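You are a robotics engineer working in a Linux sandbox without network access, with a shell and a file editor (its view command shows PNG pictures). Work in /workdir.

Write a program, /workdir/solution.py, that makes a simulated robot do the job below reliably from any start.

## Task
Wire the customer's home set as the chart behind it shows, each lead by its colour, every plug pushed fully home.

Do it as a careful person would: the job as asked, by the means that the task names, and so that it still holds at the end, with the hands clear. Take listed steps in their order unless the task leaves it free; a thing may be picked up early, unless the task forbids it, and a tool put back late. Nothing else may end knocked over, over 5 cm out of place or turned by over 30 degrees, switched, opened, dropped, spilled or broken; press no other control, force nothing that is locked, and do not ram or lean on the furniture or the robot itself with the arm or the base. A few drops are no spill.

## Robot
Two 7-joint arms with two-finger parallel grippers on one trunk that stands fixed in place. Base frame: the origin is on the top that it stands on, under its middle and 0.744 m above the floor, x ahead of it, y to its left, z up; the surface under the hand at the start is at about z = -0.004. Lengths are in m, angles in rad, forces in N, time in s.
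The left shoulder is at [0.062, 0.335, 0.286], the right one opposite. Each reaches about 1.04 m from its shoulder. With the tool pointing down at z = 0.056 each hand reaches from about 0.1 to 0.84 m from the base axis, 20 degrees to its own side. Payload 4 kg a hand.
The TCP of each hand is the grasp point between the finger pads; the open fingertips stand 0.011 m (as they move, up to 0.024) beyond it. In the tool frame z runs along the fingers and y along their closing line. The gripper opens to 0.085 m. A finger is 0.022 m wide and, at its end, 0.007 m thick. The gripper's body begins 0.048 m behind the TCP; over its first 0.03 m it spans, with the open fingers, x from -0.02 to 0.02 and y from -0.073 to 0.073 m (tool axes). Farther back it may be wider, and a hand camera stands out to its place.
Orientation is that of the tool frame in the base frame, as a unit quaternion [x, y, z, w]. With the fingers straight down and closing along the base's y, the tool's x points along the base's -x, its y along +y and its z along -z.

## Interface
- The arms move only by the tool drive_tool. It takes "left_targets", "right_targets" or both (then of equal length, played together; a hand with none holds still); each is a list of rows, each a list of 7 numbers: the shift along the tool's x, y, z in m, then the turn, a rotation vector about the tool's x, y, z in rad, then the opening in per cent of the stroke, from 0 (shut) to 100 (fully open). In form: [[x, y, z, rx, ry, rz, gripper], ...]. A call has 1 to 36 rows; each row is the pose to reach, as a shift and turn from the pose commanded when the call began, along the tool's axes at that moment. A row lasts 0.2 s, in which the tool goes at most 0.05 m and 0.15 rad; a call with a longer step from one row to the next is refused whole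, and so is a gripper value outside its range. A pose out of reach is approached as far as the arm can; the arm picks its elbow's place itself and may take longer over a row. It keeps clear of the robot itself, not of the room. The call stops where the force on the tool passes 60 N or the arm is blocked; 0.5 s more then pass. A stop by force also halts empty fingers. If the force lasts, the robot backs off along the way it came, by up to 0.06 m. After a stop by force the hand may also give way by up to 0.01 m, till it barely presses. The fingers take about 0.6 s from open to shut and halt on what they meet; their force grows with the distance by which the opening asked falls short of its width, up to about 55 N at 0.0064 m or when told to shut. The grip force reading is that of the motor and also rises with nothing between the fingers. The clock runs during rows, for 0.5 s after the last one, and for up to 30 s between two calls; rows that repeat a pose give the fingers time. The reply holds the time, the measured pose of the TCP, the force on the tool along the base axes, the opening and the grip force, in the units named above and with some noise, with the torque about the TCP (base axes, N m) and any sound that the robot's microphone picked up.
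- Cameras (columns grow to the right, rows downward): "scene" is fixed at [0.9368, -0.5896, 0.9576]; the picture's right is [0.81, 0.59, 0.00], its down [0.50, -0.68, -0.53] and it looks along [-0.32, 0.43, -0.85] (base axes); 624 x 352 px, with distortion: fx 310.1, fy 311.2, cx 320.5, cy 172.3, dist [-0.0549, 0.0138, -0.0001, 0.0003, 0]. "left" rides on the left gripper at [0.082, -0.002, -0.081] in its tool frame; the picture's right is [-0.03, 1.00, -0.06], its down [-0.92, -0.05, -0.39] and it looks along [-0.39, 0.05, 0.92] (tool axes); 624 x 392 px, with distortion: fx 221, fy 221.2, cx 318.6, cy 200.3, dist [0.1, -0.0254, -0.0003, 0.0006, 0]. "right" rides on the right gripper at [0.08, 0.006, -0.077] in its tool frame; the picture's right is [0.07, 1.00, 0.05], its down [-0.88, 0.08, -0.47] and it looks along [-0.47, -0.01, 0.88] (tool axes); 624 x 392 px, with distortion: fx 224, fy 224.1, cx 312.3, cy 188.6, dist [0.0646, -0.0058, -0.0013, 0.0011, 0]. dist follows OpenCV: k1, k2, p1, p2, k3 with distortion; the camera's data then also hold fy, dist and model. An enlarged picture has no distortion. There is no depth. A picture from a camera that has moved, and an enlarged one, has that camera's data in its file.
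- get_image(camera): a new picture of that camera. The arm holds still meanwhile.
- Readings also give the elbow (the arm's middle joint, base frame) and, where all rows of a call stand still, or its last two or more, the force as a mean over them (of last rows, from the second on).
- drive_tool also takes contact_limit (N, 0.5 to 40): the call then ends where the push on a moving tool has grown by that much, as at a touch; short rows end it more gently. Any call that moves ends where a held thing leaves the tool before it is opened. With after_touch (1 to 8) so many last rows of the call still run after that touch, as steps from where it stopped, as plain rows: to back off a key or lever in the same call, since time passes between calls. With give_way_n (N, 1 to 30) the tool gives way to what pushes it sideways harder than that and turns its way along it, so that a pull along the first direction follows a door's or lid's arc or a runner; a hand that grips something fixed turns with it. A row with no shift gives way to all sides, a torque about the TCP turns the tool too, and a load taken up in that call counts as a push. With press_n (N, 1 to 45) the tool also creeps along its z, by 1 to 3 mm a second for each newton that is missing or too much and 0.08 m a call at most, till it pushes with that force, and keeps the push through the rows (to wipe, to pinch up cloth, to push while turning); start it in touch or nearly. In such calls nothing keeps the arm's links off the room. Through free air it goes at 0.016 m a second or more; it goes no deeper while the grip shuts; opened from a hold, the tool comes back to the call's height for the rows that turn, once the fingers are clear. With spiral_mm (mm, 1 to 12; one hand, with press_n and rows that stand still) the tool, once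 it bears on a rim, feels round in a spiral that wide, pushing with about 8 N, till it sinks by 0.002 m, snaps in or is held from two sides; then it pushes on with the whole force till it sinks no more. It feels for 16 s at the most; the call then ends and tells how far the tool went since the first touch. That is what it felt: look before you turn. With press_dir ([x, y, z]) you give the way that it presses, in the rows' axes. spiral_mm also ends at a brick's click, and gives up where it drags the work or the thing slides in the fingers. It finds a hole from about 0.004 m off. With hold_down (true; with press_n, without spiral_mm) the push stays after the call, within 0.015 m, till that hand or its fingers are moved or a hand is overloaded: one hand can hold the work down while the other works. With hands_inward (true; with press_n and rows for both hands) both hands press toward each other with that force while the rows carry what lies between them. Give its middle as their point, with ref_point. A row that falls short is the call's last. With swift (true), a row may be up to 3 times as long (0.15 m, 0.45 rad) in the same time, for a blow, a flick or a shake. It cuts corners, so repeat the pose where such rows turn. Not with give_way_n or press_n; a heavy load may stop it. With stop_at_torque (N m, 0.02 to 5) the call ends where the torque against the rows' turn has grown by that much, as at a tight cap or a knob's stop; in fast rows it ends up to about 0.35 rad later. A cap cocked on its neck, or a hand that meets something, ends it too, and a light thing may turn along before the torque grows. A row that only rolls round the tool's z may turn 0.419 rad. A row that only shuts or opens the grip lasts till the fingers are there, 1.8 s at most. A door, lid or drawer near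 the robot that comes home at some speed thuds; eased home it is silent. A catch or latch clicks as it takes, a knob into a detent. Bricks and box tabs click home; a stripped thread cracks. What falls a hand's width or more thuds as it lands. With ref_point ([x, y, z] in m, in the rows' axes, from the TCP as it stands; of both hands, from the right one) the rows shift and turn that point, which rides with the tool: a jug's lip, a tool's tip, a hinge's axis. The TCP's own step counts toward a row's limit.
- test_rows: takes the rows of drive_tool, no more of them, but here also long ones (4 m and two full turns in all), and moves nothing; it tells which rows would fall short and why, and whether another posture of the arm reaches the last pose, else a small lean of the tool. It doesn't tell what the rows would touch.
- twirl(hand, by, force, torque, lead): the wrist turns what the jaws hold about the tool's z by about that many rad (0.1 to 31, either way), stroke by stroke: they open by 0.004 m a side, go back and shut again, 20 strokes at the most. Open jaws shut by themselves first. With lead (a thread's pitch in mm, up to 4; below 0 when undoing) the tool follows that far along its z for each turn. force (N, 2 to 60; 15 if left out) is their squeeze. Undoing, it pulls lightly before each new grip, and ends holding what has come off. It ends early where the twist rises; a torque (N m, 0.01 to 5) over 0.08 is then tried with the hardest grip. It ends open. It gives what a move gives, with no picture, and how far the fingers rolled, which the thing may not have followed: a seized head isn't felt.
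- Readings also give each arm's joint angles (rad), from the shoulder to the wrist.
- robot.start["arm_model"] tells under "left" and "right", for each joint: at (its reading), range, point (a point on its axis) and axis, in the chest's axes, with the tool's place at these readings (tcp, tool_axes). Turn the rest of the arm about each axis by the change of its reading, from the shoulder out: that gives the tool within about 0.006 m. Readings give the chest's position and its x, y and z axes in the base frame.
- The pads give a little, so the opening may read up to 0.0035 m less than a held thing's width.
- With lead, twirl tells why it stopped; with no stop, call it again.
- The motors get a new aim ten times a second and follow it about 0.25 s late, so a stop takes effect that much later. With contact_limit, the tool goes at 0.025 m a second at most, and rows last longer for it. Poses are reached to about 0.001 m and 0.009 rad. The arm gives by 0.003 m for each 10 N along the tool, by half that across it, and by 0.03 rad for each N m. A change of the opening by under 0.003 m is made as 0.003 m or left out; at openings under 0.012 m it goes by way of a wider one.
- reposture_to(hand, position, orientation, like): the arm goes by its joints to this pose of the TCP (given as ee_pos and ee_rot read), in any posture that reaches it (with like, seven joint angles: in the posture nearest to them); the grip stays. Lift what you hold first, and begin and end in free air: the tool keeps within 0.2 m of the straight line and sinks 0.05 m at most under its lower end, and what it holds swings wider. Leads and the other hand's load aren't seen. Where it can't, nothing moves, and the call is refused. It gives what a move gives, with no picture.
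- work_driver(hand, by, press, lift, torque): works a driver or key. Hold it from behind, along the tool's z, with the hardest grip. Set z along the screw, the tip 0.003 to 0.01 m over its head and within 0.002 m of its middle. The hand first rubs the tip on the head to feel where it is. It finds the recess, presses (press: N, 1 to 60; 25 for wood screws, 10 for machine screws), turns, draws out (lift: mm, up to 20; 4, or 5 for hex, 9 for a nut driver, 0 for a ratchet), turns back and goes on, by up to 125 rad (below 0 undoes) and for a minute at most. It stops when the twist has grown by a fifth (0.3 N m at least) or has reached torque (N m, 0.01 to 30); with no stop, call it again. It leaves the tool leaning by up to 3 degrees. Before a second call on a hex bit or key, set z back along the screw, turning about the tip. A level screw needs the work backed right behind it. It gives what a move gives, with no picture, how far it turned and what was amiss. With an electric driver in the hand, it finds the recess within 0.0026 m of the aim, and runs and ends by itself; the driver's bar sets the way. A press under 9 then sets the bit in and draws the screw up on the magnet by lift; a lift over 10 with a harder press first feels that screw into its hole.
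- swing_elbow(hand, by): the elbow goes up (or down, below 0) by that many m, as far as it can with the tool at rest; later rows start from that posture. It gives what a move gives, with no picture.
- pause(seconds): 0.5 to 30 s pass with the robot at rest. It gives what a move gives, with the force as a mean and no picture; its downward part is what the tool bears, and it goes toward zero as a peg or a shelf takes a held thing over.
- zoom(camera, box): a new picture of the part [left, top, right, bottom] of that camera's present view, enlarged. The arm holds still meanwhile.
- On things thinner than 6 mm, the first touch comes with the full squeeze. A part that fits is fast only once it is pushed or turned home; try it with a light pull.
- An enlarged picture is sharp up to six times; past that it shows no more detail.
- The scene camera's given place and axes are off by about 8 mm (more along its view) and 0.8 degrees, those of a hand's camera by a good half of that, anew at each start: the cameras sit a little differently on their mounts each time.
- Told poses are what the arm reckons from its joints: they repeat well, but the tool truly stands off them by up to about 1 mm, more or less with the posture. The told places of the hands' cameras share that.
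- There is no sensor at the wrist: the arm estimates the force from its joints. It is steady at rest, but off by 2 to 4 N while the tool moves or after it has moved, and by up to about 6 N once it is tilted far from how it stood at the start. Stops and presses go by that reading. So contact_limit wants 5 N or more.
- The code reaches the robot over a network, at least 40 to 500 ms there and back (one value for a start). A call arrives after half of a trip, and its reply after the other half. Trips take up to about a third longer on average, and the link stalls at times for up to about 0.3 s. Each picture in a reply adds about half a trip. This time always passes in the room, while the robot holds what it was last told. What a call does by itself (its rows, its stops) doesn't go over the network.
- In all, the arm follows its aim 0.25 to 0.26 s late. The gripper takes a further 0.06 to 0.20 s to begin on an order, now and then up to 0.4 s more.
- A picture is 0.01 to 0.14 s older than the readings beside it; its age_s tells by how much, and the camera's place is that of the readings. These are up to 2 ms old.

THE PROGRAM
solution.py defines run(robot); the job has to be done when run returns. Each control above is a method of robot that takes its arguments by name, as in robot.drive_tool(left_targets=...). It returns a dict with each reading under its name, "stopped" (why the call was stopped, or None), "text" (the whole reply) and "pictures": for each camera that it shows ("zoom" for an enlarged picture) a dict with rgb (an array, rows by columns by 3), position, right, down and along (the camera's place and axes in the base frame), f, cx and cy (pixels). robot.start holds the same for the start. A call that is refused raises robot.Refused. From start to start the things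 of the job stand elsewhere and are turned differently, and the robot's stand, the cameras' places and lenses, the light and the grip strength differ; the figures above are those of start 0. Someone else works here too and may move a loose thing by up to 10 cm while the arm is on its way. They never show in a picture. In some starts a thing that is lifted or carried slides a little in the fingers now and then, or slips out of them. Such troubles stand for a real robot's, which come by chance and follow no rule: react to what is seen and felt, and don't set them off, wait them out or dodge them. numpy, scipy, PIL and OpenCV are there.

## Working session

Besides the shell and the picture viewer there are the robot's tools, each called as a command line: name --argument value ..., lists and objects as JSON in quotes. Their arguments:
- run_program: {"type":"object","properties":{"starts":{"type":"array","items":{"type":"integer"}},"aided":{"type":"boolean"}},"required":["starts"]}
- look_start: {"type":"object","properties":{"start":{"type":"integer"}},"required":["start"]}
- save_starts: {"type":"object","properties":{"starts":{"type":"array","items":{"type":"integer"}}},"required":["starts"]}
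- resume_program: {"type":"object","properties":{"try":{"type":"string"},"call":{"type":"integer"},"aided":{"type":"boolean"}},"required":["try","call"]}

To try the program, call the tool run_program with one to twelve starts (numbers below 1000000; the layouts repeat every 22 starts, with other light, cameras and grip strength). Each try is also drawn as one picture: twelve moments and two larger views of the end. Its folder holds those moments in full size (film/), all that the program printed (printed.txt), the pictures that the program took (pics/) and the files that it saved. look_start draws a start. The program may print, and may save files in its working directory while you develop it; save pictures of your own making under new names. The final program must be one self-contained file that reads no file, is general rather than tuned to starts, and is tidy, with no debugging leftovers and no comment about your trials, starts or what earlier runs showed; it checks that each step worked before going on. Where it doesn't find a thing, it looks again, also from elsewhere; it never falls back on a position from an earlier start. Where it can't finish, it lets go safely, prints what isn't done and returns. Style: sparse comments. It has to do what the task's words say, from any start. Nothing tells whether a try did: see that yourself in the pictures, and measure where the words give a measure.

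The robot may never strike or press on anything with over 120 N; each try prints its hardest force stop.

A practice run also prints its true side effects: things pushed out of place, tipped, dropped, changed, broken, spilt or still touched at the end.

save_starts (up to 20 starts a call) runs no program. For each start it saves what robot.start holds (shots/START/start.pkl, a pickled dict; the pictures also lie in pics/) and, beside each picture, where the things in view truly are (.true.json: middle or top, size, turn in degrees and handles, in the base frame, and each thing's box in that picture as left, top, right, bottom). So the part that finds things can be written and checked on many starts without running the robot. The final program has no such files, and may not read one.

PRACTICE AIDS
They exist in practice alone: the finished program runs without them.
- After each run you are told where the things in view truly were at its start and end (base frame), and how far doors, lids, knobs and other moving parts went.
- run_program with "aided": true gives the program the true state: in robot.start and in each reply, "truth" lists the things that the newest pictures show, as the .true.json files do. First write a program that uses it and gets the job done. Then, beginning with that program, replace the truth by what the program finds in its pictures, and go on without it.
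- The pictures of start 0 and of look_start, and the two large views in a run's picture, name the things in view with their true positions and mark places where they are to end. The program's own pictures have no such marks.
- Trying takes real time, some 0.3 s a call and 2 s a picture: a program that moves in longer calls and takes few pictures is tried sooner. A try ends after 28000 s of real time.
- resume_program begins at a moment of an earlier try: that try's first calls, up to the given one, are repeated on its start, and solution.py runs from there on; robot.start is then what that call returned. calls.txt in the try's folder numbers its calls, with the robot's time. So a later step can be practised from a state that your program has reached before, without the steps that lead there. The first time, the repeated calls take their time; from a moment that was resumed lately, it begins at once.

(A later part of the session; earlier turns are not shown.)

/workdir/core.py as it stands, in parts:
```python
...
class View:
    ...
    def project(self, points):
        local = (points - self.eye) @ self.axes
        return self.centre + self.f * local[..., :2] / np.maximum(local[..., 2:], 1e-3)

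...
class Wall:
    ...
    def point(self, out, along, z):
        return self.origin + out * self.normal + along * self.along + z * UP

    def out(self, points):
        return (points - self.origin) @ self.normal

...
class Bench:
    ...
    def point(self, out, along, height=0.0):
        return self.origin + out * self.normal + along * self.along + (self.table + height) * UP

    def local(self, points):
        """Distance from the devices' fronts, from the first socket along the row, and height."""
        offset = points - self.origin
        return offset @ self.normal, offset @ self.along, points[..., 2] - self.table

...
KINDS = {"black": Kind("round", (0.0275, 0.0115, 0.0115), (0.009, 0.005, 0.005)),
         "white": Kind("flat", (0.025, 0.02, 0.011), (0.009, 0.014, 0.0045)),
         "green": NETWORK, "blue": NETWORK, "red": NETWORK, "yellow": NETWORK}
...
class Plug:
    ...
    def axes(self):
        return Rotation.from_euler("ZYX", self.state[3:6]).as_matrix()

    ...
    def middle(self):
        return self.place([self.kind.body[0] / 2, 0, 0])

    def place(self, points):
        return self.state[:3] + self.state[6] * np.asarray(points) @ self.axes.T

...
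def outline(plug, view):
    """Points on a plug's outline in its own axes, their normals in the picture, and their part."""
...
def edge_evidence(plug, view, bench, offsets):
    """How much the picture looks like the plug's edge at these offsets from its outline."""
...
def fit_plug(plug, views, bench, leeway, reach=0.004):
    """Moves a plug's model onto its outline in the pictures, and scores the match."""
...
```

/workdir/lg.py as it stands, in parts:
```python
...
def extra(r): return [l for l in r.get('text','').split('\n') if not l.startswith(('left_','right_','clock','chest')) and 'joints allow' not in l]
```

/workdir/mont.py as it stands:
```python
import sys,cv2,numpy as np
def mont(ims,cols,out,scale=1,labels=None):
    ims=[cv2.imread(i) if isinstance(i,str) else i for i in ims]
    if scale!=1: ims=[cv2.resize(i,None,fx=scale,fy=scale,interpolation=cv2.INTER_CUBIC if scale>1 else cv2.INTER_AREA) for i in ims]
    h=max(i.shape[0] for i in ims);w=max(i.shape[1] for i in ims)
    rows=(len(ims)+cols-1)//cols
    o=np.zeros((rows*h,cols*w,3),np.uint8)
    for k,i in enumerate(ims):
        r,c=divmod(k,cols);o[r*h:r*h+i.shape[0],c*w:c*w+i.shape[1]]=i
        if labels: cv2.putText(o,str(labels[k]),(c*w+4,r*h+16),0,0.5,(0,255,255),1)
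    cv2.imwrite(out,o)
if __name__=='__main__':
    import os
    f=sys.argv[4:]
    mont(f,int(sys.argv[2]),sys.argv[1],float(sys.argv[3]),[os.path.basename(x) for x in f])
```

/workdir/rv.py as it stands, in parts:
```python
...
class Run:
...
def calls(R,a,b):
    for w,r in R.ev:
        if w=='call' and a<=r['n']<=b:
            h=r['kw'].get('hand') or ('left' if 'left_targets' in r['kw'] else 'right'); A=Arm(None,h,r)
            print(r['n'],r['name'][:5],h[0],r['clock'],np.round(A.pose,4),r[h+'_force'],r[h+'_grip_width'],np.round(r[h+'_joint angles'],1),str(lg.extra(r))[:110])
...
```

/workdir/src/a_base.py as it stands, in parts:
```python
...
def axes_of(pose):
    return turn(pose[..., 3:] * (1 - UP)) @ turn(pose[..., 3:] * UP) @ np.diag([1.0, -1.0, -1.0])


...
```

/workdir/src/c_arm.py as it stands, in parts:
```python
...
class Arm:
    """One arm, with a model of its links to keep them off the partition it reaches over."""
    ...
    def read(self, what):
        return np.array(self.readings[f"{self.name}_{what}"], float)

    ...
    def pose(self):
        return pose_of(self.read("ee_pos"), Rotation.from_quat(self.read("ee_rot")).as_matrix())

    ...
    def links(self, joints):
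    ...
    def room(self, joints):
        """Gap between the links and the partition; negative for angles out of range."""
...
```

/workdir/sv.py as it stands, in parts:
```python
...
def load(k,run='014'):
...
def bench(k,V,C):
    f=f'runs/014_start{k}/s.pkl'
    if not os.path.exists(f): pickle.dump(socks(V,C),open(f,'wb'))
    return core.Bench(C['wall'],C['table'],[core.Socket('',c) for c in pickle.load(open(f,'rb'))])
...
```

View /workdir/v/a.png

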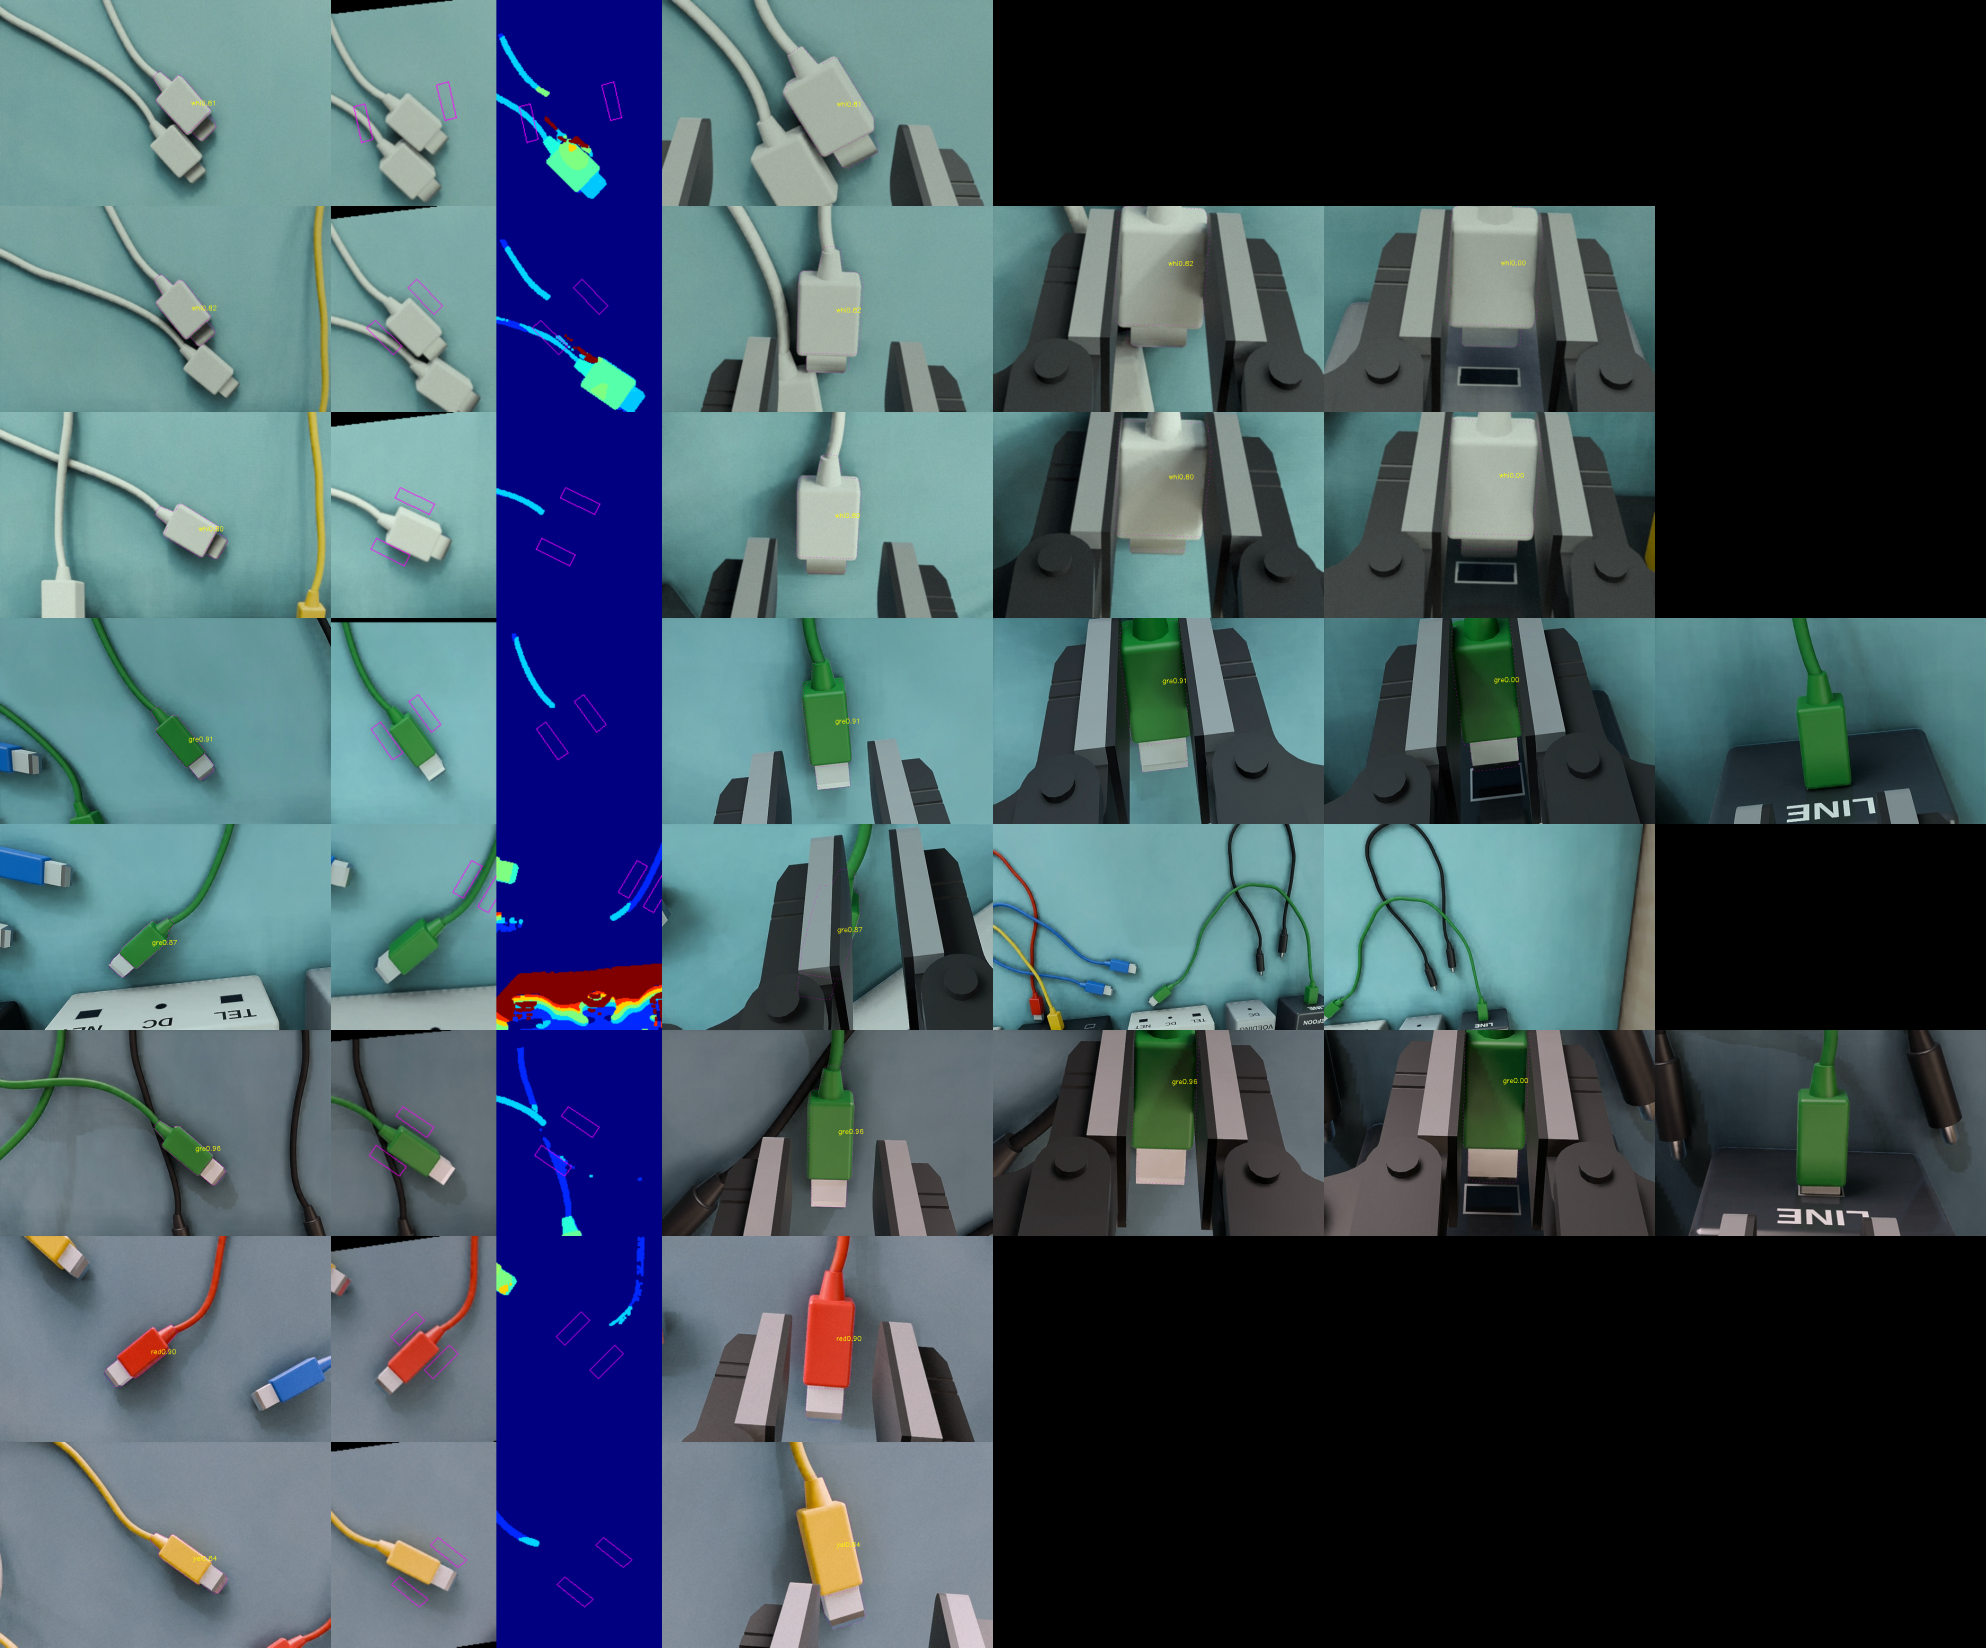

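```bash
cd /workdir && cat > t18.py <<'E'
from rv import *
for n in sys.argv[1:]:
    R=Run(n); b=R.bench; T0=[o for o in R.L[0][2]['truth'] if 'plug' in o['name']]
    T=np.mean([o['centre'][2]-o['size'][1]/2 for o in T0]); print(n,'table est-true %.1f'%(1000*(b.table-T)),T0[0]['size'],{h:(1000*(np.array(s)[:,2]-T)).round(1) for h,s in R.map['sockets'].items()},{h:(1000*b.local(np.array(s))[0]).round(1) for h,s in R.map['sockets'].items()})
    for i,a in enumerate(R.att):
        if 'grip' not in a: continue
        p=a['inspected']['plug']; h=a['attempt']['arm']; pose=Arm(None,h,a['grip']['st']).pose; A=axes_of(pose); tip=pose[:3]+0.0243*A[:,2]
        t='%d %s %s z%.1f pit%.0f rol%.0f sc%.2f tip%.1f x%.1f tilt%.2f/%.2f w%.1f hov%s'%(i,h[0],p.colour[:3],1000*(p.middle[2]-T),*np.degrees(p.state[4:6]),p.state[6],1000*(tip[2]-T),1000*(tip-p.state[:3])@p.axes[:,0],A[2,0],A[2,1],1000*a['grip']['width'],(1000*a['hover']['shift'][:2]).round(1))
        for key in('held','before'):
            if key in a and p.colour!='white':
                q=a[key]['plug']; c=q.place([0.0125,0,0]); O=[o for o in a[key]['view'].truth if o['name']==p.colour+' plug']
                if O: o=min(O,key=lambda o:np.linalg.norm(o['centre']-c)); t+=' %s%s t%d'%(key[0],(1000*(o['centre']-c)@q.axes).round(1),o['tilt'])
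        print(t)
E
python3 t18.py 016_start14 016_start16 016_start17
```

```text
016_start14 table est-true -1.2 [0.014, 0.012, 0.047] {'left': array([31.1, 31.4, 31.9, 32.1, 31.3, 32. , 31.6]), 'right': array([32.6, 32. , 32. , 31.8, 32. , 32.7, 32. , 32.4, 32.4])} {'left': array([ 0.3,  0.4,  0.7,  0.8, -0.2,  0.4, -0.6]), 'right': array([ 0.6, -0.1, -0. , -0.1,  0. ,  0.7,  0.1,  0.5,  0.3])}
0 l yel z6.0 pit-0 rol-0 sc0.99 tip1.3 x21.9 tilt0.09/0.00 w14.1 hov[-0.1  0. ] h[-1.4 -0.5 -0.2] t90 b[-1.3 -0.6  0.6] t90
1 l whi z6.6 pit-1 rol1 sc1.01 tip13.2 x18.9 tilt0.25/-0.12 w0.0 hov[0.4 0. ]
2 l whi z6.9 pit-0 rol5 sc0.98 tip5.0 x20.6 tilt0.16/0.00 w19.5 hov[1.  0.5]
3 l whi z5.4 pit-0 rol2 sc1.02 tip7.8 x19.9 tilt0.16/0.00 w19.5 hov[-0.4  0.3]
4 l whi z5.7 pit-4 rol-0 sc1.01 tip1.1 x19.2 tilt0.09/0.00 w19.5 hov[-0.9 -0. ]
5 l whi z5.8 pit-1 rol-1 sc1.02 tip1.2 x20.0 tilt0.09/-0.01 w19.5 hov[0. 0.]
6 l whi z4.0 pit-2 rol4 sc1.03 tip1.6 x19.5 tilt0.08/0.00 w19.9 hov[-0.7 -0.3]
7 l whi z5.8 pit-1 rol1 sc1.01 tip2.0 x19.6 tilt0.16/0.00 w19.5 hov[0.2 0.2]
8 l yel z7.8 pit-2 rol0 sc0.99 tip3.4 x25.2 tilt0.21/-0.01 w14.1 hov[-0.2 -0.5] h[-2.  -0.7 -1.9] t90 b[-2.6 -0.6 -2. ] t94
9 r bla z5.7 pit-1 rol-6 sc0.96 tip6.0 x49.6 tilt0.53/0.00 w2.3 hov[-0.4  0.3] h[1.  5.8 0.7] t90
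10 r gre z7.7 pit-1 rol-2 sc0.94 tip3.5 x20.5 tilt0.09/-0.00 w14.1 hov[0.6 0.1] h[-0.6  1.1 -1.9] t90 b[-0.2  1.1 -1.8] t91
016_start16 table est-true 0.9 [0.015, 0.013, 0.049] {'left': array([34.5, 34.5, 34.3, 33.6, 34.1, 34.2]), 'right': array([33.5, 33.4, 32.4, 33.7, 34.7, 33. , 33.2, 34.2, 33.4, 33.6])} {'left': array([ 0.2,  0.1, -0.1, -0.5, -0.2, -0.2]), 'right': array([ 0.1,  0.1, -1. ,  0.1,  0.9, -0.7, -0.5,  0.2, -0.2, -0.2])}
0 r gre z7.4 pit-1 rol1 sc1.00 tip6.7 x22.0 tilt0.44/-0.00 w14.7 hov[0.2 0.1] h[-0.9  0.1 -1. ] t90
1 r blu z5.8 pit-1 rol0 sc1.03 tip6.3 x22.3 tilt0.35/0.00 w14.7 hov[-0.5 -0. ] h[-1.3 -0.3  0.7] t90
2 r gre z7.0 pit-0 rol1 sc1.01 tip3.5 x22.0 tilt0.09/0.00 w14.7 hov[0.1 0.1] h[-0.5 -0.4 -0.5] t90 b[-0.8 -0.2 -0.1] t90
3 r gre z7.7 pit-2 rol-2 sc1.00 tip7.8 x21.9 tilt0.20/-0.00 w14.7 hov[-0.1  0.2] h[-1.5  0.3 -0.2] t88 b[-1.2 -0.2 -0.8] t90
5 l yel z7.0 pit-1 rol1 sc1.03 tip4.5 x23.1 tilt0.20/-0.01 w14.7 hov[0.1 0.2] h[-0.7 -0.3 -0.6] t90 b[-1.  -0.1 -0.3] t91
6 r red z6.9 pit-1 rol-0 sc1.02 tip3.6 x22.2 tilt0.09/-0.00 w14.7 hov[0.1 0. ] h[-0.6 -0.2 -0.5] t90 b[-1.  -0.2 -0.7] t91
7 l red z8.0 pit0 rol1 sc1.01 tip20.6 x29.2 tilt0.36/-0.01 w0.0 hov[0.5 0.2]
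8 l whi z6.4 pit-3 rol-0 sc1.07 tip2.8 x20.7 tilt0.09/0.00 w20.6 hov[-0.2  0. ]
9 l whi z6.3 pit0 rol-1 sc1.07 tip1.9 x20.5 tilt-0.01/-0.00 w20.6 hov[-0.4  0.3]
10 r blu z8.6 pit-6 rol-1 sc1.02 tip4.7 x22.1 tilt0.16/0.00 w14.7 hov[-0.   0.2] h[-1.  -0.4 -0.9] t83 b[-1.2  0.3 -0.5] t90
11 l yel z6.9 pit1 rol-0 sc1.04 tip12.5 x3.0 tilt0.33/0.27 w0.0 hov[0.2 0.1]
12 l yel z7.3 pit1 rol0 sc1.04 tip15.7 x10.8 tilt0.33/0.27 w0.0 hov[ 0.2 -0.1]
13 r bla z5.2 pit1 rol0 sc1.02 tip2.2 x29.0 tilt0.09/0.00 w11.5 hov[-0.7 -0.3] h[ 1.1 -0.4  1.2] t90 b[1.7 0.2 1. ] t90
14 r bla z6.6 pit1 rol-4 sc1.00 tip2.0 x28.5 tilt-0.00/0.01 w11.5 hov[-0.1 -0.1] h[ 1.8  0.  -0.1] t90 b[ 2.2 -0.5 -0.8] t89
16 l yel z6.4 pit0 rol0 sc1.04 tip15.9 x25.0 tilt0.33/0.26 w0.0 hov[-0.2  0.1]
17 r bla z32.5 pit-7 rol-1 sc1.02 tip30.7 x22.4 tilt0.09/0.00 w11.5 hov[-0.3  0. ] h[3.5 0.2 1.6] t88 b[3.1 0.3 1.6] t95
18 r bla z6.4 pit-0 rol-3 sc0.99 tip2.5 x20.9 tilt0.00/0.00 w11.5 hov[-0.3  0.1] h[ 0.8 -0.4 -0. ] t90 b[ 1.4 -0.3 -0.4] t90
20 l blu z11.6 pit-14 rol-10 sc1.02 tip15.5 x26.8 tilt0.16/-0.13 w15.7 hov[-0.1  0.2] h[-2.2  0.5 -0.3] t75
21 l blu z10.0 pit-8 rol2 sc1.02 tip5.9 x22.3 tilt0.17/0.13 w14.7 hov[0.4 0. ] h[-0.8 -0.4 -0.3] t81
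016_start17 table est-true 0.2 [0.014, 0.013, 0.048] {'left': array([32.9, 32.4, 33.2, 32.1, 32.1]), 'right': array([33.8, 33.3, 33.6, 33.3, 33. , 33.2, 32.8, 33.1, 33.7, 34.2])} {'left': array([ 0.4,  0.1,  0.7, -0.2, -0.1]), 'right': array([ 0.3, -0.1,  0.1, -0.1, -0.3,  0. , -0.5, -0.3,  0.1,  0.5])}
0 r bla z6.2 pit1 rol-4 sc0.99 tip3.9 x28.3 tilt0.26/-0.00 w11.6 hov[-0.3  0.2] h[ 1.3 -0.5 -0.6] t90 b[ 1.  -0.7 -1. ] t90
1 l whi z5.8 pit1 rol3 sc1.03 tip4.1 x27.8 tilt0.25/0.00 w20.0 hov[-0.2 -0.1]
2 l whi z5.7 pit1 rol2 sc1.04 tip5.3 x20.1 tilt0.34/-0.00 w20.4 hov[-0.2 -0. ]
3 l whi z6.1 pit-2 rol-0 sc1.03 tip2.3 x20.1 tilt0.09/0.00 w20.4 hov[-0.4  0.1]
4 r blu z7.0 pit0 rol-0 sc0.99 tip7.7 x21.5 tilt0.52/-0.00 w14.4 hov[0.2 0.1] h[-1.3 -0.9 -0.5] t90
5 r red z7.6 pit-3 rol-0 sc0.98 tip6.5 x22.3 tilt0.43/-0.00 w14.4 hov[0.2 0.1] h[-0.6  0.  -0.9] t88
6 l whi z5.8 pit0 rol0 sc1.03 tip3.2 x20.2 tilt0.09/0.00 w20.0 hov[0.2 0. ]
7 l yel z5.6 pit1 rol0 sc1.01 tip3.0 x22.5 tilt0.15/0.00 w14.4 hov[-0.1  0.3] h[-0.8  0.4  1. ] t90 b[-0.6 -0.3  0.1] t90
8 r gre z7.6 pit1 rol5 sc0.97 tip2.5 x21.3 tilt0.09/-0.00 w14.4 hov[ 0.2 -0.1] h[-0.7 -0.6 -1.1] t90 b[-0.9 -0.3 -1.1] t89
9 r gre z7.7 pit0 rol2 sc0.96 tip4.0 x21.9 tilt0.21/0.01 w14.4 hov[-0.1  0.1] h[-0.7 -0.2 -1.2] t90 b[-0.4 -0.4 -1.8] t90
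```

```bash
cd /workdir && python3 -c "
from rv import *
R=Run('016_start16'); calls(R,390,403);print(); calls(R,521,534);print(); calls(R,321,329); print([lg.extra(c) for c in R.att[9]['calls'] if c['stopped']][:2]); print([lg.extra(c) for c in R.att[20]['calls'] if 'leant' in c['text']][:2])" | cut -c1-250
```

```text
390 drive l 622.2 [ 0.653  0.292  0.075  0.003  0.005 -0.491] [-1.3, -0.2, -0.9] 0.0206 [ 0.3  0.9  0.4  1.2 -0.4  1.1  0.7] ['hardest press of base, trunk or arm so far: 60 N', 'stops so far: 2']
391 drive l 625.0 [ 0.65   0.27   0.074 -0.004  0.006  0.076] [-1.5, 0.1, -0.5] 0.0206 [ 0.4  0.9  0.6  1.2 -0.5  1.1  0.2] ['hardest press of base, trunk or arm so far: 60 N', 'stops so far: 2']
392 drive l 627.2 [ 0.65   0.27   0.048 -0.002  0.008  0.076] [0.5, 0.4, 1.0] 0.0206 [ 0.4  1.   0.6  1.3 -0.5  1.1  0.2] ['hardest press of base, trunk or arm so far: 60 N', 'stops so far: 2']
393 drive l 628.2 [0.649 0.269 0.048 0.004 0.002 0.076] [-0.6, -0.4, 0.2] 0.0206 [ 0.4  1.   0.6  1.3 -0.5  1.   0.2] ['hardest press of base, trunk or arm so far: 60 N', 'stops so far: 2']
395 drive l 631.2 [ 0.638  0.269  0.048 -0.002 -0.01   0.082] [0.9, 0.2, -0.1] 0.0206 [ 0.4  0.9  0.6  1.3 -0.5  1.   0.2] ['hardest press of base, trunk or arm so far: 60 N', 'stops so far: 2', "stopped in row 11 (left hand): the fo
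396 drive l 632.6 [ 0.638  0.269  0.048 -0.002 -0.01   0.084] [6.4, -0.3, -2.5] 0.0206 [ 0.4  0.9  0.6  1.3 -0.5  1.   0.2] ['hardest press of base, trunk or arm so far: 60 N', 'stops so far: 2']
397 drive l 634.0 [ 0.638  0.269  0.048 -0.002 -0.012  0.086] [13.2, -0.5, -4.8] 0.0206 [ 0.4  0.9  0.6  1.3 -0.5  1.   0.2] ['hardest press of base, trunk or arm so far: 60 N', 'stops so far: 2']
398 drive l 635.4 [ 0.636  0.269  0.048 -0.002 -0.008  0.086] [15.2, 0.3, -7.1] 0.0206 [ 0.4  0.9  0.6  1.4 -0.5  1.   0.2] ['hardest press of base, trunk or arm so far: 60 N', 'stops so far: 2']
399 drive l 636.8 [ 0.636  0.269  0.048 -0.002 -0.008  0.084] [21.3, -0.6, -8.3] 0.0206 [ 0.4  0.9  0.6  1.4 -0.5  1.   0.2] ['hardest press of base, trunk or arm so far: 60 N', 'stops so far: 2']
400 drive l 638.2 [ 0.636  0.269  0.048 -0.004 -0.008  0.086] [27.0, 0.8, -10.2] 0.0206 [ 0.4  0.9  0.6  1.3 -0.5  1.   0.2] ['hardest press of base, trunk or arm so far: 60 N', 'stops so far: 2']
401 drive l 639.6 [ 0.636  0.269  0.048 -0.002 -0.008  0.09 ] [26.3, 0.4, -11.1] 0.0206 [ 0.4  0.9  0.6  1.4 -0.5  1.   0.2] ['hardest press of base, trunk or arm so far: 60 N', 'stops so far: 2']
402 drive l 641.0 [ 0.636  0.269  0.049 -0.002 -0.004  0.086] [26.3, -1.2, -10.8] 0.0206 [ 0.4  0.9  0.6  1.3 -0.5  1.   0.2] ['hardest press of base, trunk or arm so far: 60 N', 'stops so far: 2']
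403 drive l 642.4 [ 0.636  0.269  0.049  0.002 -0.008  0.088] [26.4, -0.9, -10.0] 0.0206 [ 0.4  0.9  0.6  1.3 -0.5  1.   0.2] ['hardest press of base, trunk or arm so far: 60 N', 'stops so far: 2']

521 drive r 844.5 [ 0.714 -0.494  0.076  0.04  -0.081  0.467] [1.8, -2.3, -1.5] 0.0115 [-0.3  1.   0.   0.9 -0.1  1.1  0.8] ['hardest press of base, trunk or arm so far: 60 N', 'stops so far: 3']
522 drive r 850.3 [ 0.705 -0.368  0.076  0.01  -0.094  0.086] [1.9, -0.8, 0.1] 0.0115 [-0.   0.9  0.1  1.1 -0.1  1.   0.2] ['hardest press of base, trunk or arm so far: 60 N', 'stops so far: 3']
523 drive r 852.5 [ 0.706 -0.367  0.049  0.008 -0.106  0.068] [1.4, -2.3, 0.5] 0.0115 [-0.   1.   0.1  1.2 -0.1  0.9  0.2] ['hardest press of base, trunk or arm so far: 60 N', 'stops so far: 3']
524 drive r 853.5 [ 0.705 -0.368  0.048  0.002 -0.1    0.078] [2.0, -1.6, -1.0] 0.0115 [-0.   1.   0.1  1.2 -0.1  0.9  0.2] ['hardest press of base, trunk or arm so far: 60 N', 'stops so far: 3']
526 drive r 856.7 [ 0.692 -0.369  0.048  0.015 -0.114  0.08 ] [10.5, -2.4, -5.4] 0.0115 [-0.   0.9  0.1  1.2 -0.2  0.9  0.3] ['hardest press of base, trunk or arm so far: 60 N', 'stops so far: 3']
527 drive r 858.1 [ 0.691 -0.369  0.049  0.013 -0.114  0.082] [16.0, -2.1, -6.3] 0.0115 [-0.   0.9  0.1  1.2 -0.2  0.9  0.3] ['hardest press of base, trunk or arm so far: 60 N', 'stops so far: 3']
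528 drive r 859.5 [ 0.69  -0.369  0.05   0.011 -0.114  0.086] [21.2, -1.4, -7.1] 0.0115 [-0.   0.9  0.1  1.2 -0.2  0.9  0.3] ['hardest press of base, trunk or arm so far: 60 N', 'stops so far: 3']
529 drive r 860.9 [ 0.69  -0.368  0.051  0.009 -0.106  0.086] [26.6, -1.0, -8.2] 0.0115 [-0.   0.9  0.1  1.2 -0.2  0.9  0.3] ['hardest press of base, trunk or arm so far: 60 N', 'stops so far: 3']
530 drive r 862.2 [ 0.69  -0.369  0.052  0.013 -0.108  0.084] [33.0, -1.1, -10.1] 0.0115 [-0.   0.9  0.1  1.2 -0.2  0.9  0.3] ['hardest press of base, trunk or arm so far: 60 N', 'stops so far: 3']
531 drive r 863.6 [ 0.69  -0.369  0.052  0.006 -0.106  0.084] [33.0, -0.6, -10.5] 0.0115 [-0.   0.9  0.1  1.2 -0.2  0.9  0.3] ['hardest press of base, trunk or arm so far: 60 N', 'stops so far: 3']
532 drive r 865.0 [ 0.69  -0.369  0.052  0.008 -0.102  0.084] [32.1, 0.0, -9.7] 0.0115 [-0.   0.9  0.1  1.2 -0.2  0.9  0.3] ['hardest press of base, trunk or arm so far: 60 N', 'stops so far: 3']
533 drive r 866.4 [ 0.689 -0.369  0.052  0.003 -0.104  0.088] [33.0, -0.5, -10.4] 0.0115 [ 0.   0.9  0.1  1.2 -0.2  0.9  0.3] ['hardest press of base, trunk or arm so far: 60 N', 'stops so far: 3']
534 drive r 867.8 [ 0.689 -0.369  0.053  0.004 -0.102  0.084] [33.1, 0.9, -10.7] 0.0115 [ 0.   0.9  0.1  1.2 -0.2  0.9  0.3] ['hardest press of base, trunk or arm so far: 60 N', 'stops so far: 3']

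321 drive l 510.6 [ 0.692  0.009  0.103  0.017 -0.166  0.08 ] [-2.6, 0.0, 1.8] 0.0851 [ 0.7  1.1  0.5  0.8 -0.4  1.2 -0.4] ['stops so far: 1']
323 drive l 515.6 [ 0.722  0.011  0.068 -0.245 -0.251 -0.785] [-0.7, -1.0, 1.6] 0.0203 [ 0.5  1.   0.2  1.1 -0.4  0.8  0.6] ['stops so far: 1']
325 drive l 517.7 [ 0.721  0.011  0.041 -0.248 -0.247 -0.795] [-1.4, -0.2, 1.2] 0.0203 [ 0.5  1.1  0.1  1.1 -0.4  0.7  0.6] ['stops so far: 1']
326 drive l 520.3 [ 0.725  0.007  0.036 -0.256 -0.259 -0.789] [-1.5, 0.0, 0.0] 0.0203 [ 0.5  1.1  0.1  1.1 -0.4  0.7  0.6] ['the left upper arm leant on something, up to 56 N', 'hardest press of base, trunk or arm so far: 56 N', 'sto
327 drive l 521.1 [ 0.725  0.006  0.037 -0.258 -0.26  -0.795] [0.8, 0.1, -0.4] 0.0 [ 0.5  1.1  0.1  1.1 -0.4  0.7  0.6] ['the left upper arm leant on something, up to 60 N', 'hardest press of base, trunk or arm so far: 60 N', 'sto
328 drive l 522.7 [ 0.725  0.007  0.036 -0.258 -0.26  -0.795] [-0.5, -0.3, -0.1] 0.0206 [ 0.4  1.1  0.1  1.1 -0.4  0.7  0.6] ['the left upper arm leant on something, up to 10 N', 'hardest press of base, trunk or arm so far: 60 N', 'sto
329 repos l 524.2 [ 0.725  0.006  0.036 -0.258 -0.26  -0.795] [-1.4, 0.3, 0.7] 0.0206 [ 0.5  1.1  0.3  1.1 -0.6  0.8  0.8] ['the left upper arm leant on something, up to 6 N', 'hardest press of base, trunk or arm so far: 60 N', 'stop
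[['hardest press of base, trunk or arm so far: 60 N', 'stops so far: 2', "stopped in row 11 (left hand): the force on the tool changed by as much as was asked; the commanded pose now lies on the row's line, as far along as the tool got"], ['hardest p
[['the left upper arm leant on something, up to 9 N', 'hardest press of base, trunk or arm so far: 60 N', 'stops so far: 6']]
```

```bash
cd /workdir && cat > t19.py <<'E'
from rv import *
import sv
for k in (14,16,17):
    R=Run('016_start%d'%k); w=R.wall; w0=sv.load(k)[1]['wall']
    for x in(w,w0): print(k,round(x.heading,4),round(x.origin@x.normal,4),x.top,round(x.thickness,4),'top-table %.4f'%(x.top-R.bench.table),'front %.4f'%x.out(R.bench.point(0,0.37)))
    for w_,r in R.ev:
        if w_=='call':
            for h in('left','right'):
                a=Arm(None,h,r); a.wall=w; q=(a.read('joint angles')*a.signs)[None]; room=a.room(q)[0]
                if h+' upper arm leant' in r['text'] or -0.5<room<0.002: P=a.links(q)[0][0]; print(r['n'],h,round(room,4),q,P[3],a.read('elbow'),'leant' in r['text'])
A=[];B=[]
for k in (14,16,17):
    R=Run('016_start%d'%k)
    for at in R.att:
        if not at['push']: continue
        h=at['attempt']['arm']; C=[c for c in at['calls'] if at['push'][0]['n']<=c['n']<=at['push'][-1]['n']+1]
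        for c0,c1 in zip(C,C[1:]):
            a0,a1=Arm(None,h,c0),Arm(None,h,c1); row=np.array(c1['kw'][h+'_targets'][-1]); T=axes_of(a0.pose); dF=a1.read('force')-a0.read('force'); dM=a1.read('ft_torque')-a0.read('ft_torque')
            if max(a0.read('force')[0],a1.read('force')[0])>24 or row[6]>0: continue
            P,H,_=a0.links((a0.read('joint angles')*a0.signs)[None]); J=np.c_[np.cross(H[0],P[0,7]-P[0,:7]),H[0]]; tau=J@np.r_[dF,dM]; z=T[:,2]
            d=np.r_[a1.pose[:3]-a0.pose[:3]-T@row[:3],Rotation.from_matrix(axes_of(a1.pose)@T.T).as_rotvec()-T@row[3:6]]
            A.append(np.c_[tau[:4]@J[:4],tau[4:]@J[4:],np.r_[dF-z*(z@dF),0,0,0],np.r_[z*(z@dF),0,0,0],np.r_[0,0,0,dM]]); B.append(d)
A=np.array(A);B=np.array(B);W=np.array([1,1,1,.1,.1,.1]); x=np.linalg.lstsq((A*W[:,None]).reshape(-1,5),(B*W).ravel())[0]; print(len(A),1/x[:2],1000*x[2:],1000*(A@x-B).std(0),1000*B.std(0))
E
python3 t19.py
```

```text
14 0.0726 0.3598 0.3935 0.019 top-table 0.4005 front 0.2570
14 0.073 0.3598 0.394 0.019 top-table 0.4010 front 0.2570
16 0.0773 0.3709 0.3945 0.0185 top-table 0.4000 front 0.2595
16 0.0768 0.3706 0.394 0.0185 top-table 0.3995 front 0.2598
0 right -0.0323 [[ 2.058 -0.555 -1.403  1.499 -0.553  1.717 -2.55 ]] [ 0.167 -0.512  0.65 ] [ 0.171 -0.517  0.647] False
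1 right -0.0197 [[ 2.084 -0.531 -1.398  1.375 -0.541  1.826 -2.578]] [ 0.168 -0.502  0.655] [ 0.171 -0.505  0.652] False
326 left 0.0002 [[-0.452  1.065  0.136  1.063 -0.389  0.71   0.639]] [0.391 0.168 0.488] [0.394 0.174 0.489] True
327 left 0.0008 [[-0.454  1.063  0.134  1.061 -0.386  0.71   0.641]] [0.391 0.168 0.489] [0.393 0.174 0.49 ] True
328 left 0.0011 [[-0.45   1.061  0.131  1.065 -0.386  0.707  0.644]] [0.391 0.169 0.489] [0.393 0.175 0.49 ] True
329 left 0.0077 [[-0.531  1.073  0.318  1.068 -0.611  0.754  0.768]] [0.38  0.142 0.483] [0.383 0.147 0.485] True
472 left 0.0018 [[-0.648  1.119  0.41   1.056 -0.152  0.654 -1.262]] [0.364 0.1   0.465] [0.366 0.106 0.467] False
473 left 0.0016 [[-0.651  1.119  0.415  1.052 -0.154  0.66  -1.272]] [0.363 0.099 0.465] [0.365 0.104 0.467] False
474 left 0.0009 [[-0.651  1.121  0.414  1.054 -0.154  0.654 -1.271]] [0.363 0.099 0.464] [0.366 0.105 0.467] False
636 left 0.0018 [[-0.565  1.108  0.389  1.07  -0.33   0.6   -0.826]] [0.38  0.127 0.469] [0.382 0.132 0.471] False
764 left 0.002 [[-0.538  1.082  0.169  0.986 -0.18   0.88   0.733]] [0.379 0.138 0.481] [0.383 0.144 0.482] False
765 left 0.0016 [[-0.534  1.082  0.166  0.984 -0.182  0.883  0.738]] [0.38  0.14  0.481] [0.383 0.146 0.483] True
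17 0.1005 0.3525 0.3925 0.0185 top-table 0.3989 front 0.2587
17 0.1012 0.3529 0.3935 0.0185 top-table 0.3999 front 0.2582
0 right -0.0183 [[ 1.782 -0.225 -1.056  1.62  -0.195  1.634 -2.416]] [ 0.083 -0.41   0.698] [ 0.087 -0.415  0.697] False
1 right -0.0099 [[ 1.78  -0.218 -1.052  1.564 -0.19   1.684 -2.424]] [ 0.082 -0.407  0.699] [ 0.086 -0.412  0.698] False
126 [1844.433  207.146] [-0.087  0.16   1.546] [0.637 0.597 0.562 2.815 3.86  3.014] [ 4.648  0.447  0.524  2.341 16.123  2.574]
```

```bash
cd /workdir && cat > t20.py <<'E'
from rv import *
import dataclasses
S={14:0.98,16:1.02,17:1.0}; D={'white':[],'black':[],'net':[]}; ims=[]
for k in S:
    R=Run('016_start%d'%k)
    if k==14: calls(R,190,194)
    T=np.mean([o['centre'][2]-o['size'][1]/2 for o in R.L[0][2]['truth'] if 'plug' in o['name']])
    for i,a in enumerate(R.att):
        if 'hover' in a and a['hover']['score']>0.74:
            p=a['inspected']['plug']; D.get(p.colour,D['net']).append((p,a['views'][:4],R.bench,S[k],a))
for c in D:
  for j in (2,-2):
    p,V,b,s,a=D[c][j]
    for v in [V[0],V[1],V[3]]+([a['held']['view']] if 'held' in a else [V[2]]):
        u=v.project(p.middle); r=0.03*v.f/np.linalg.norm(p.middle-v.eye); z=160/r; M=np.array([[z,0,160-z*u[0]],[0,z,160-z*u[1]]])
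        im=cv2.warpAffine(v.rgb[...,::-1],M,(320,320),flags=cv2.INTER_CUBIC)
        if c=='black': im=np.uint8(255*(im/255)**0.5)
        for q in v.project(p.place(outline(p,v)[0])): cv2.circle(im,tuple(np.int32(M@[*q,1])),1,(255,0,255),-1)
        ims.append(im)
mont(ims,6,'v/a.png')
E
python3 t20.py | cut -c1-200
```

```text
190 drive l 235.6 [ 0.731  0.341  0.043  0.189 -0.226  0.235] [0.4, 0.0, -0.7] 0.0437 [ 0.3  1.   0.5  1.2 -0.3  0.8 -0.1] []
191 drive l 238.2 [ 0.73   0.34   0.024  0.187 -0.213  0.233] [2.8, -0.4, 0.7] 0.0437 [ 0.3  1.   0.5  1.2 -0.3  0.7 -0.1] []
192 drive l 239.7 [ 0.733  0.338  0.031  0.181 -0.219  0.233] [0.2, -0.8, 4.7] 0.0 [ 0.3  1.   0.5  1.2 -0.3  0.8 -0.1] []
193 drive l 241.7 [ 0.733  0.338  0.031  0.181 -0.219  0.233] [1.4, 1.1, -2.3] 0.0269 [ 0.3  1.   0.5  1.2 -0.3  0.8 -0.1] []
194 drive l 243.6 [ 0.73   0.34   0.102  0.181 -0.219  0.233] [1.4, 0.3, -2.0] 0.0269 [ 0.3  0.9  0.5  1.2 -0.2  0.9 -0.1] []
```

View /workdir/v/a.png

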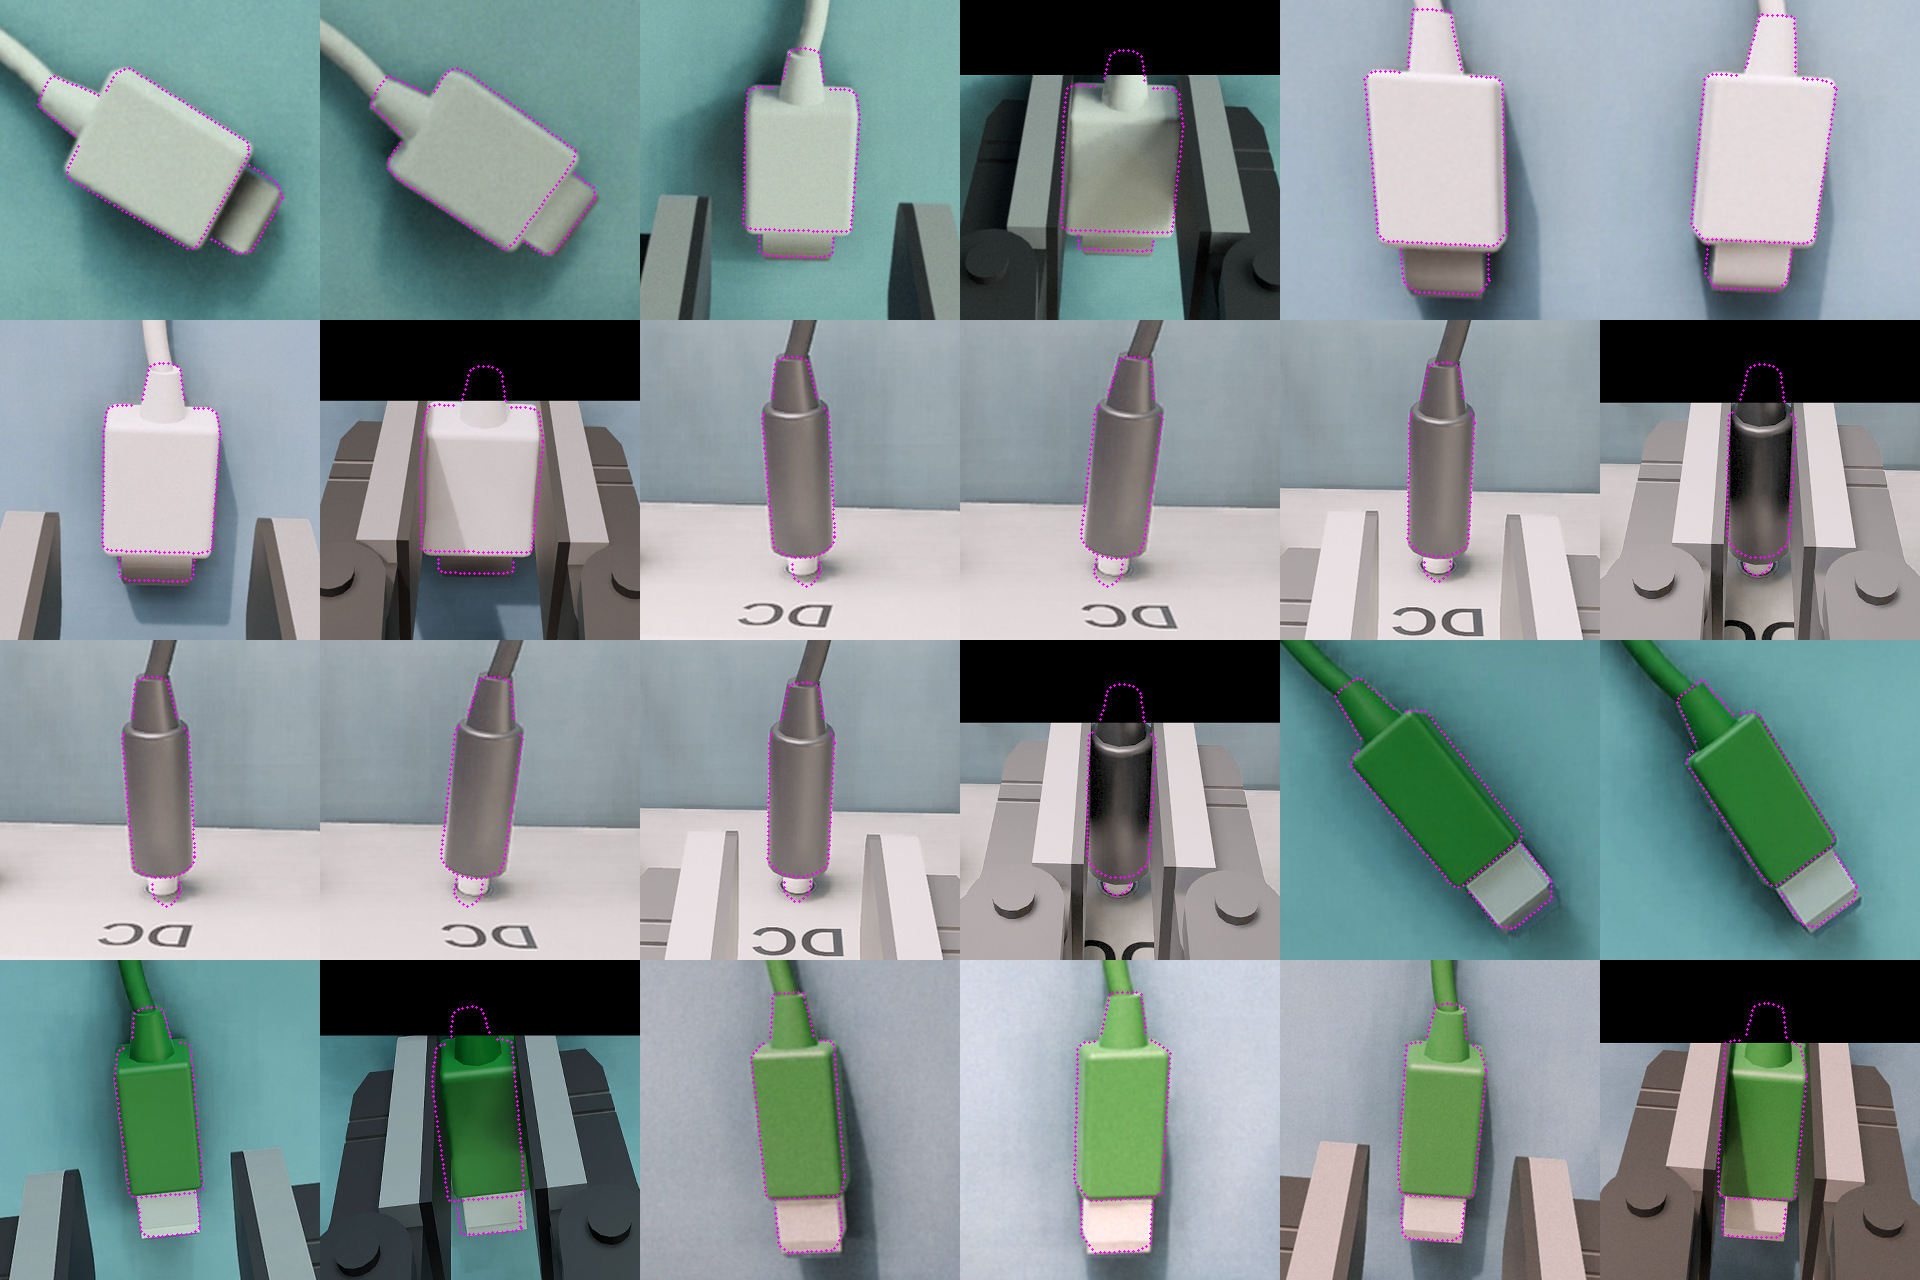

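```bash
cd /workdir && cat > t21.py <<'E'
from rv import *
import sv
S={14:0.98,16:1.02,17:1.0}; D={'white':[],'black':[],'red':[]}
for k in S:
    R=Run('016_start%d'%k); T=np.mean([o['centre'][2]-o['size'][1]/2 for o in R.L[0][2]['truth'] if 'plug' in o['name']])
    for i,a in enumerate(R.att):
        if 'hover' in a and a['hover']['score']>0.76:
            p=a['inspected']['plug']
            if p.middle[2]-T<0.008 and abs(p.state[4])<0.08 and abs(p.state[5])<0.06+(p.colour=='black'):
                Th=np.median(np.array(R.map['sockets'][a['attempt']['arm']])[:,2])-0.033*S[k]
                D.get(p.colour,D['red']).append((p,a['views'][:4],R.bench,S[k],Th))
    print([o['size'] for o in R.L[0][2]['truth'] if 'black plug' in o['name']][0])
ring = np.array([(0, np.cos(a), np.sin(a)) for a in (np.arange(16) + 0.5) * np.pi / 8])
class K:
    def __init__(s,sock,x):
        s.socket=sock; l,w,h,reach,nw,nh,tl,th,bl,d0,d1,cut=np.array(x)/1000; s.body=(l,w,h); s.boot=bl
        def section(x,w,h,r):
            r=h/2 if sock=='round' else r; w=h if sock=='round' else w
            return [x,0,0]+ring*r+np.sign(ring)*([0,w/2,h/2]-np.r_[r])
        s.p=(np.vstack([section(x,w-e,h-e,cut) for x,e in((0,2*cut),(.3*cut,.6*cut),(cut,0),(l-cut,0),(l-.3*cut,.6*cut),(l,2*cut))]),np.vstack([section(l+x,d,d,d/2) for x,d in((0,d0),(bl,d1))]),np.vstack([section(x,nw,hh,0.0002) for x,hh in((0,nh),(tl-reach,nh),(-reach,th))]))
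    def parts(s): return s.p
X={'white':('flat',[26,20,11,9,14,4.5,2,2.5,9,8.5,5.5,1]),'black':('round',[27.5,11.5,11.5,9.5,5.5,5.5,2,3.5,9,8.5,5.5,1]),'red':('square',[27.5,14.3,12.3,11.5,11.7,8,2.5,4.5,9,8.5,5.5,1])}
# joint linearised fit: dims + per-plug x,y,heading (z, pitch nearly fixed)
for c,(sock,x) in X.items():
    x=np.array(x,float); x0=x.copy(); P=[Plug(p.colour,p.state.copy()) for p,*_ in D[c]]
    for it in range(4):
        H=np.eye(12)/1.0**2; g=(x0-x)/1.0**2; sc=[]
        for j,(p0,V,b,s,T) in enumerate(D[c]):
            KINDS[p0.colour]=k0=K(sock,x); p=P[j]; p.state[[2,4,5,6]]=T+s*x[2]/2000,0,0,s
            p=P[j]=fit_plug(p,V,b,(0.01,0.01,0.0003,0.3,0.005,0.005,0.002),0.002); sc.append(p.score); A=[];B=[]
            for v in V:
                KINDS[p.colour]=k0; off=np.linspace(-0.001,0.001,41); ev,mo=edge_evidence(p,v,b,off); pts,nor,part=outline(p,v)
                if len(ev)!=len(pts): continue
                u=v.project(p.place(pts)); pm=v.f/((p.middle-v.eye)@v.axes[:,2])
                def sup(kk): 
                    Q=[v.project(p.place(q)) for q in kk.parts()]; Hs=[cv2.convexHull(np.float32(q)) for q in Q]
                    return np.array([cv2.pointPolygonTest(Hs[n],tuple(map(float,uu)),True) for uu,n in zip(u,part)])/pm*1000
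                J=np.array([(sup(K(sock,x+d))-sup(K(sock,x-d)))/0.1 for d in 0.05*np.eye(12)]).T
                w=ev.max(1)>0.45; r=off[ev.argmax(1)]*1000; w=w/(1+(r/0.4)**2)
                A.append(np.c_[J,mo[:,[0,1,3]]]*w[:,None]); B.append(r*w)
            A=np.vstack(A);B=np.concatenate(B); Q=np.linalg.qr(A[:,12:])[0]; J=A[:,:12]-Q@(Q.T@A[:,:12]); H+=J.T@J/0.5**2; g+=J.T@B/0.5**2
        x+=np.linalg.solve(H,g)
    print(c,len(P),np.mean(sc).round(3),x.round(1),np.sqrt(np.diag(np.linalg.inv(H))).round(1))
E
python3 t21.py
```

```text
[0.011, 0.011, 0.044]
[0.012, 0.012, 0.046]
[0.012, 0.012, 0.045]
white 11 0.918 [26.8 20.2 11.7  8.9 13.5  5.5  2.5  1.9  8.7  8.8  5.7  1.2] [0.1 0.  0.2 0.1 0.1 0.5 0.6 0.3 0.1 0.1 0.1 0.1]
black 3 0.847 [26.6 11.5 11.4  8.6  5.5  5.   1.5  3.4  9.3  8.5  5.5  0. ] [0.3 1.  0.  0.2 1.  0.1 0.4 0.5 0.2 0.2 0.2 0.3]
red 17 0.906 [27.1 14.6 12.9 10.7 11.5  8.5  2.8  7.4  8.8  8.9  5.8  1.3] [0.1 0.  0.2 0.1 0.  0.4 0.9 0.2 0.1 0.1 0.1 0.1]
```

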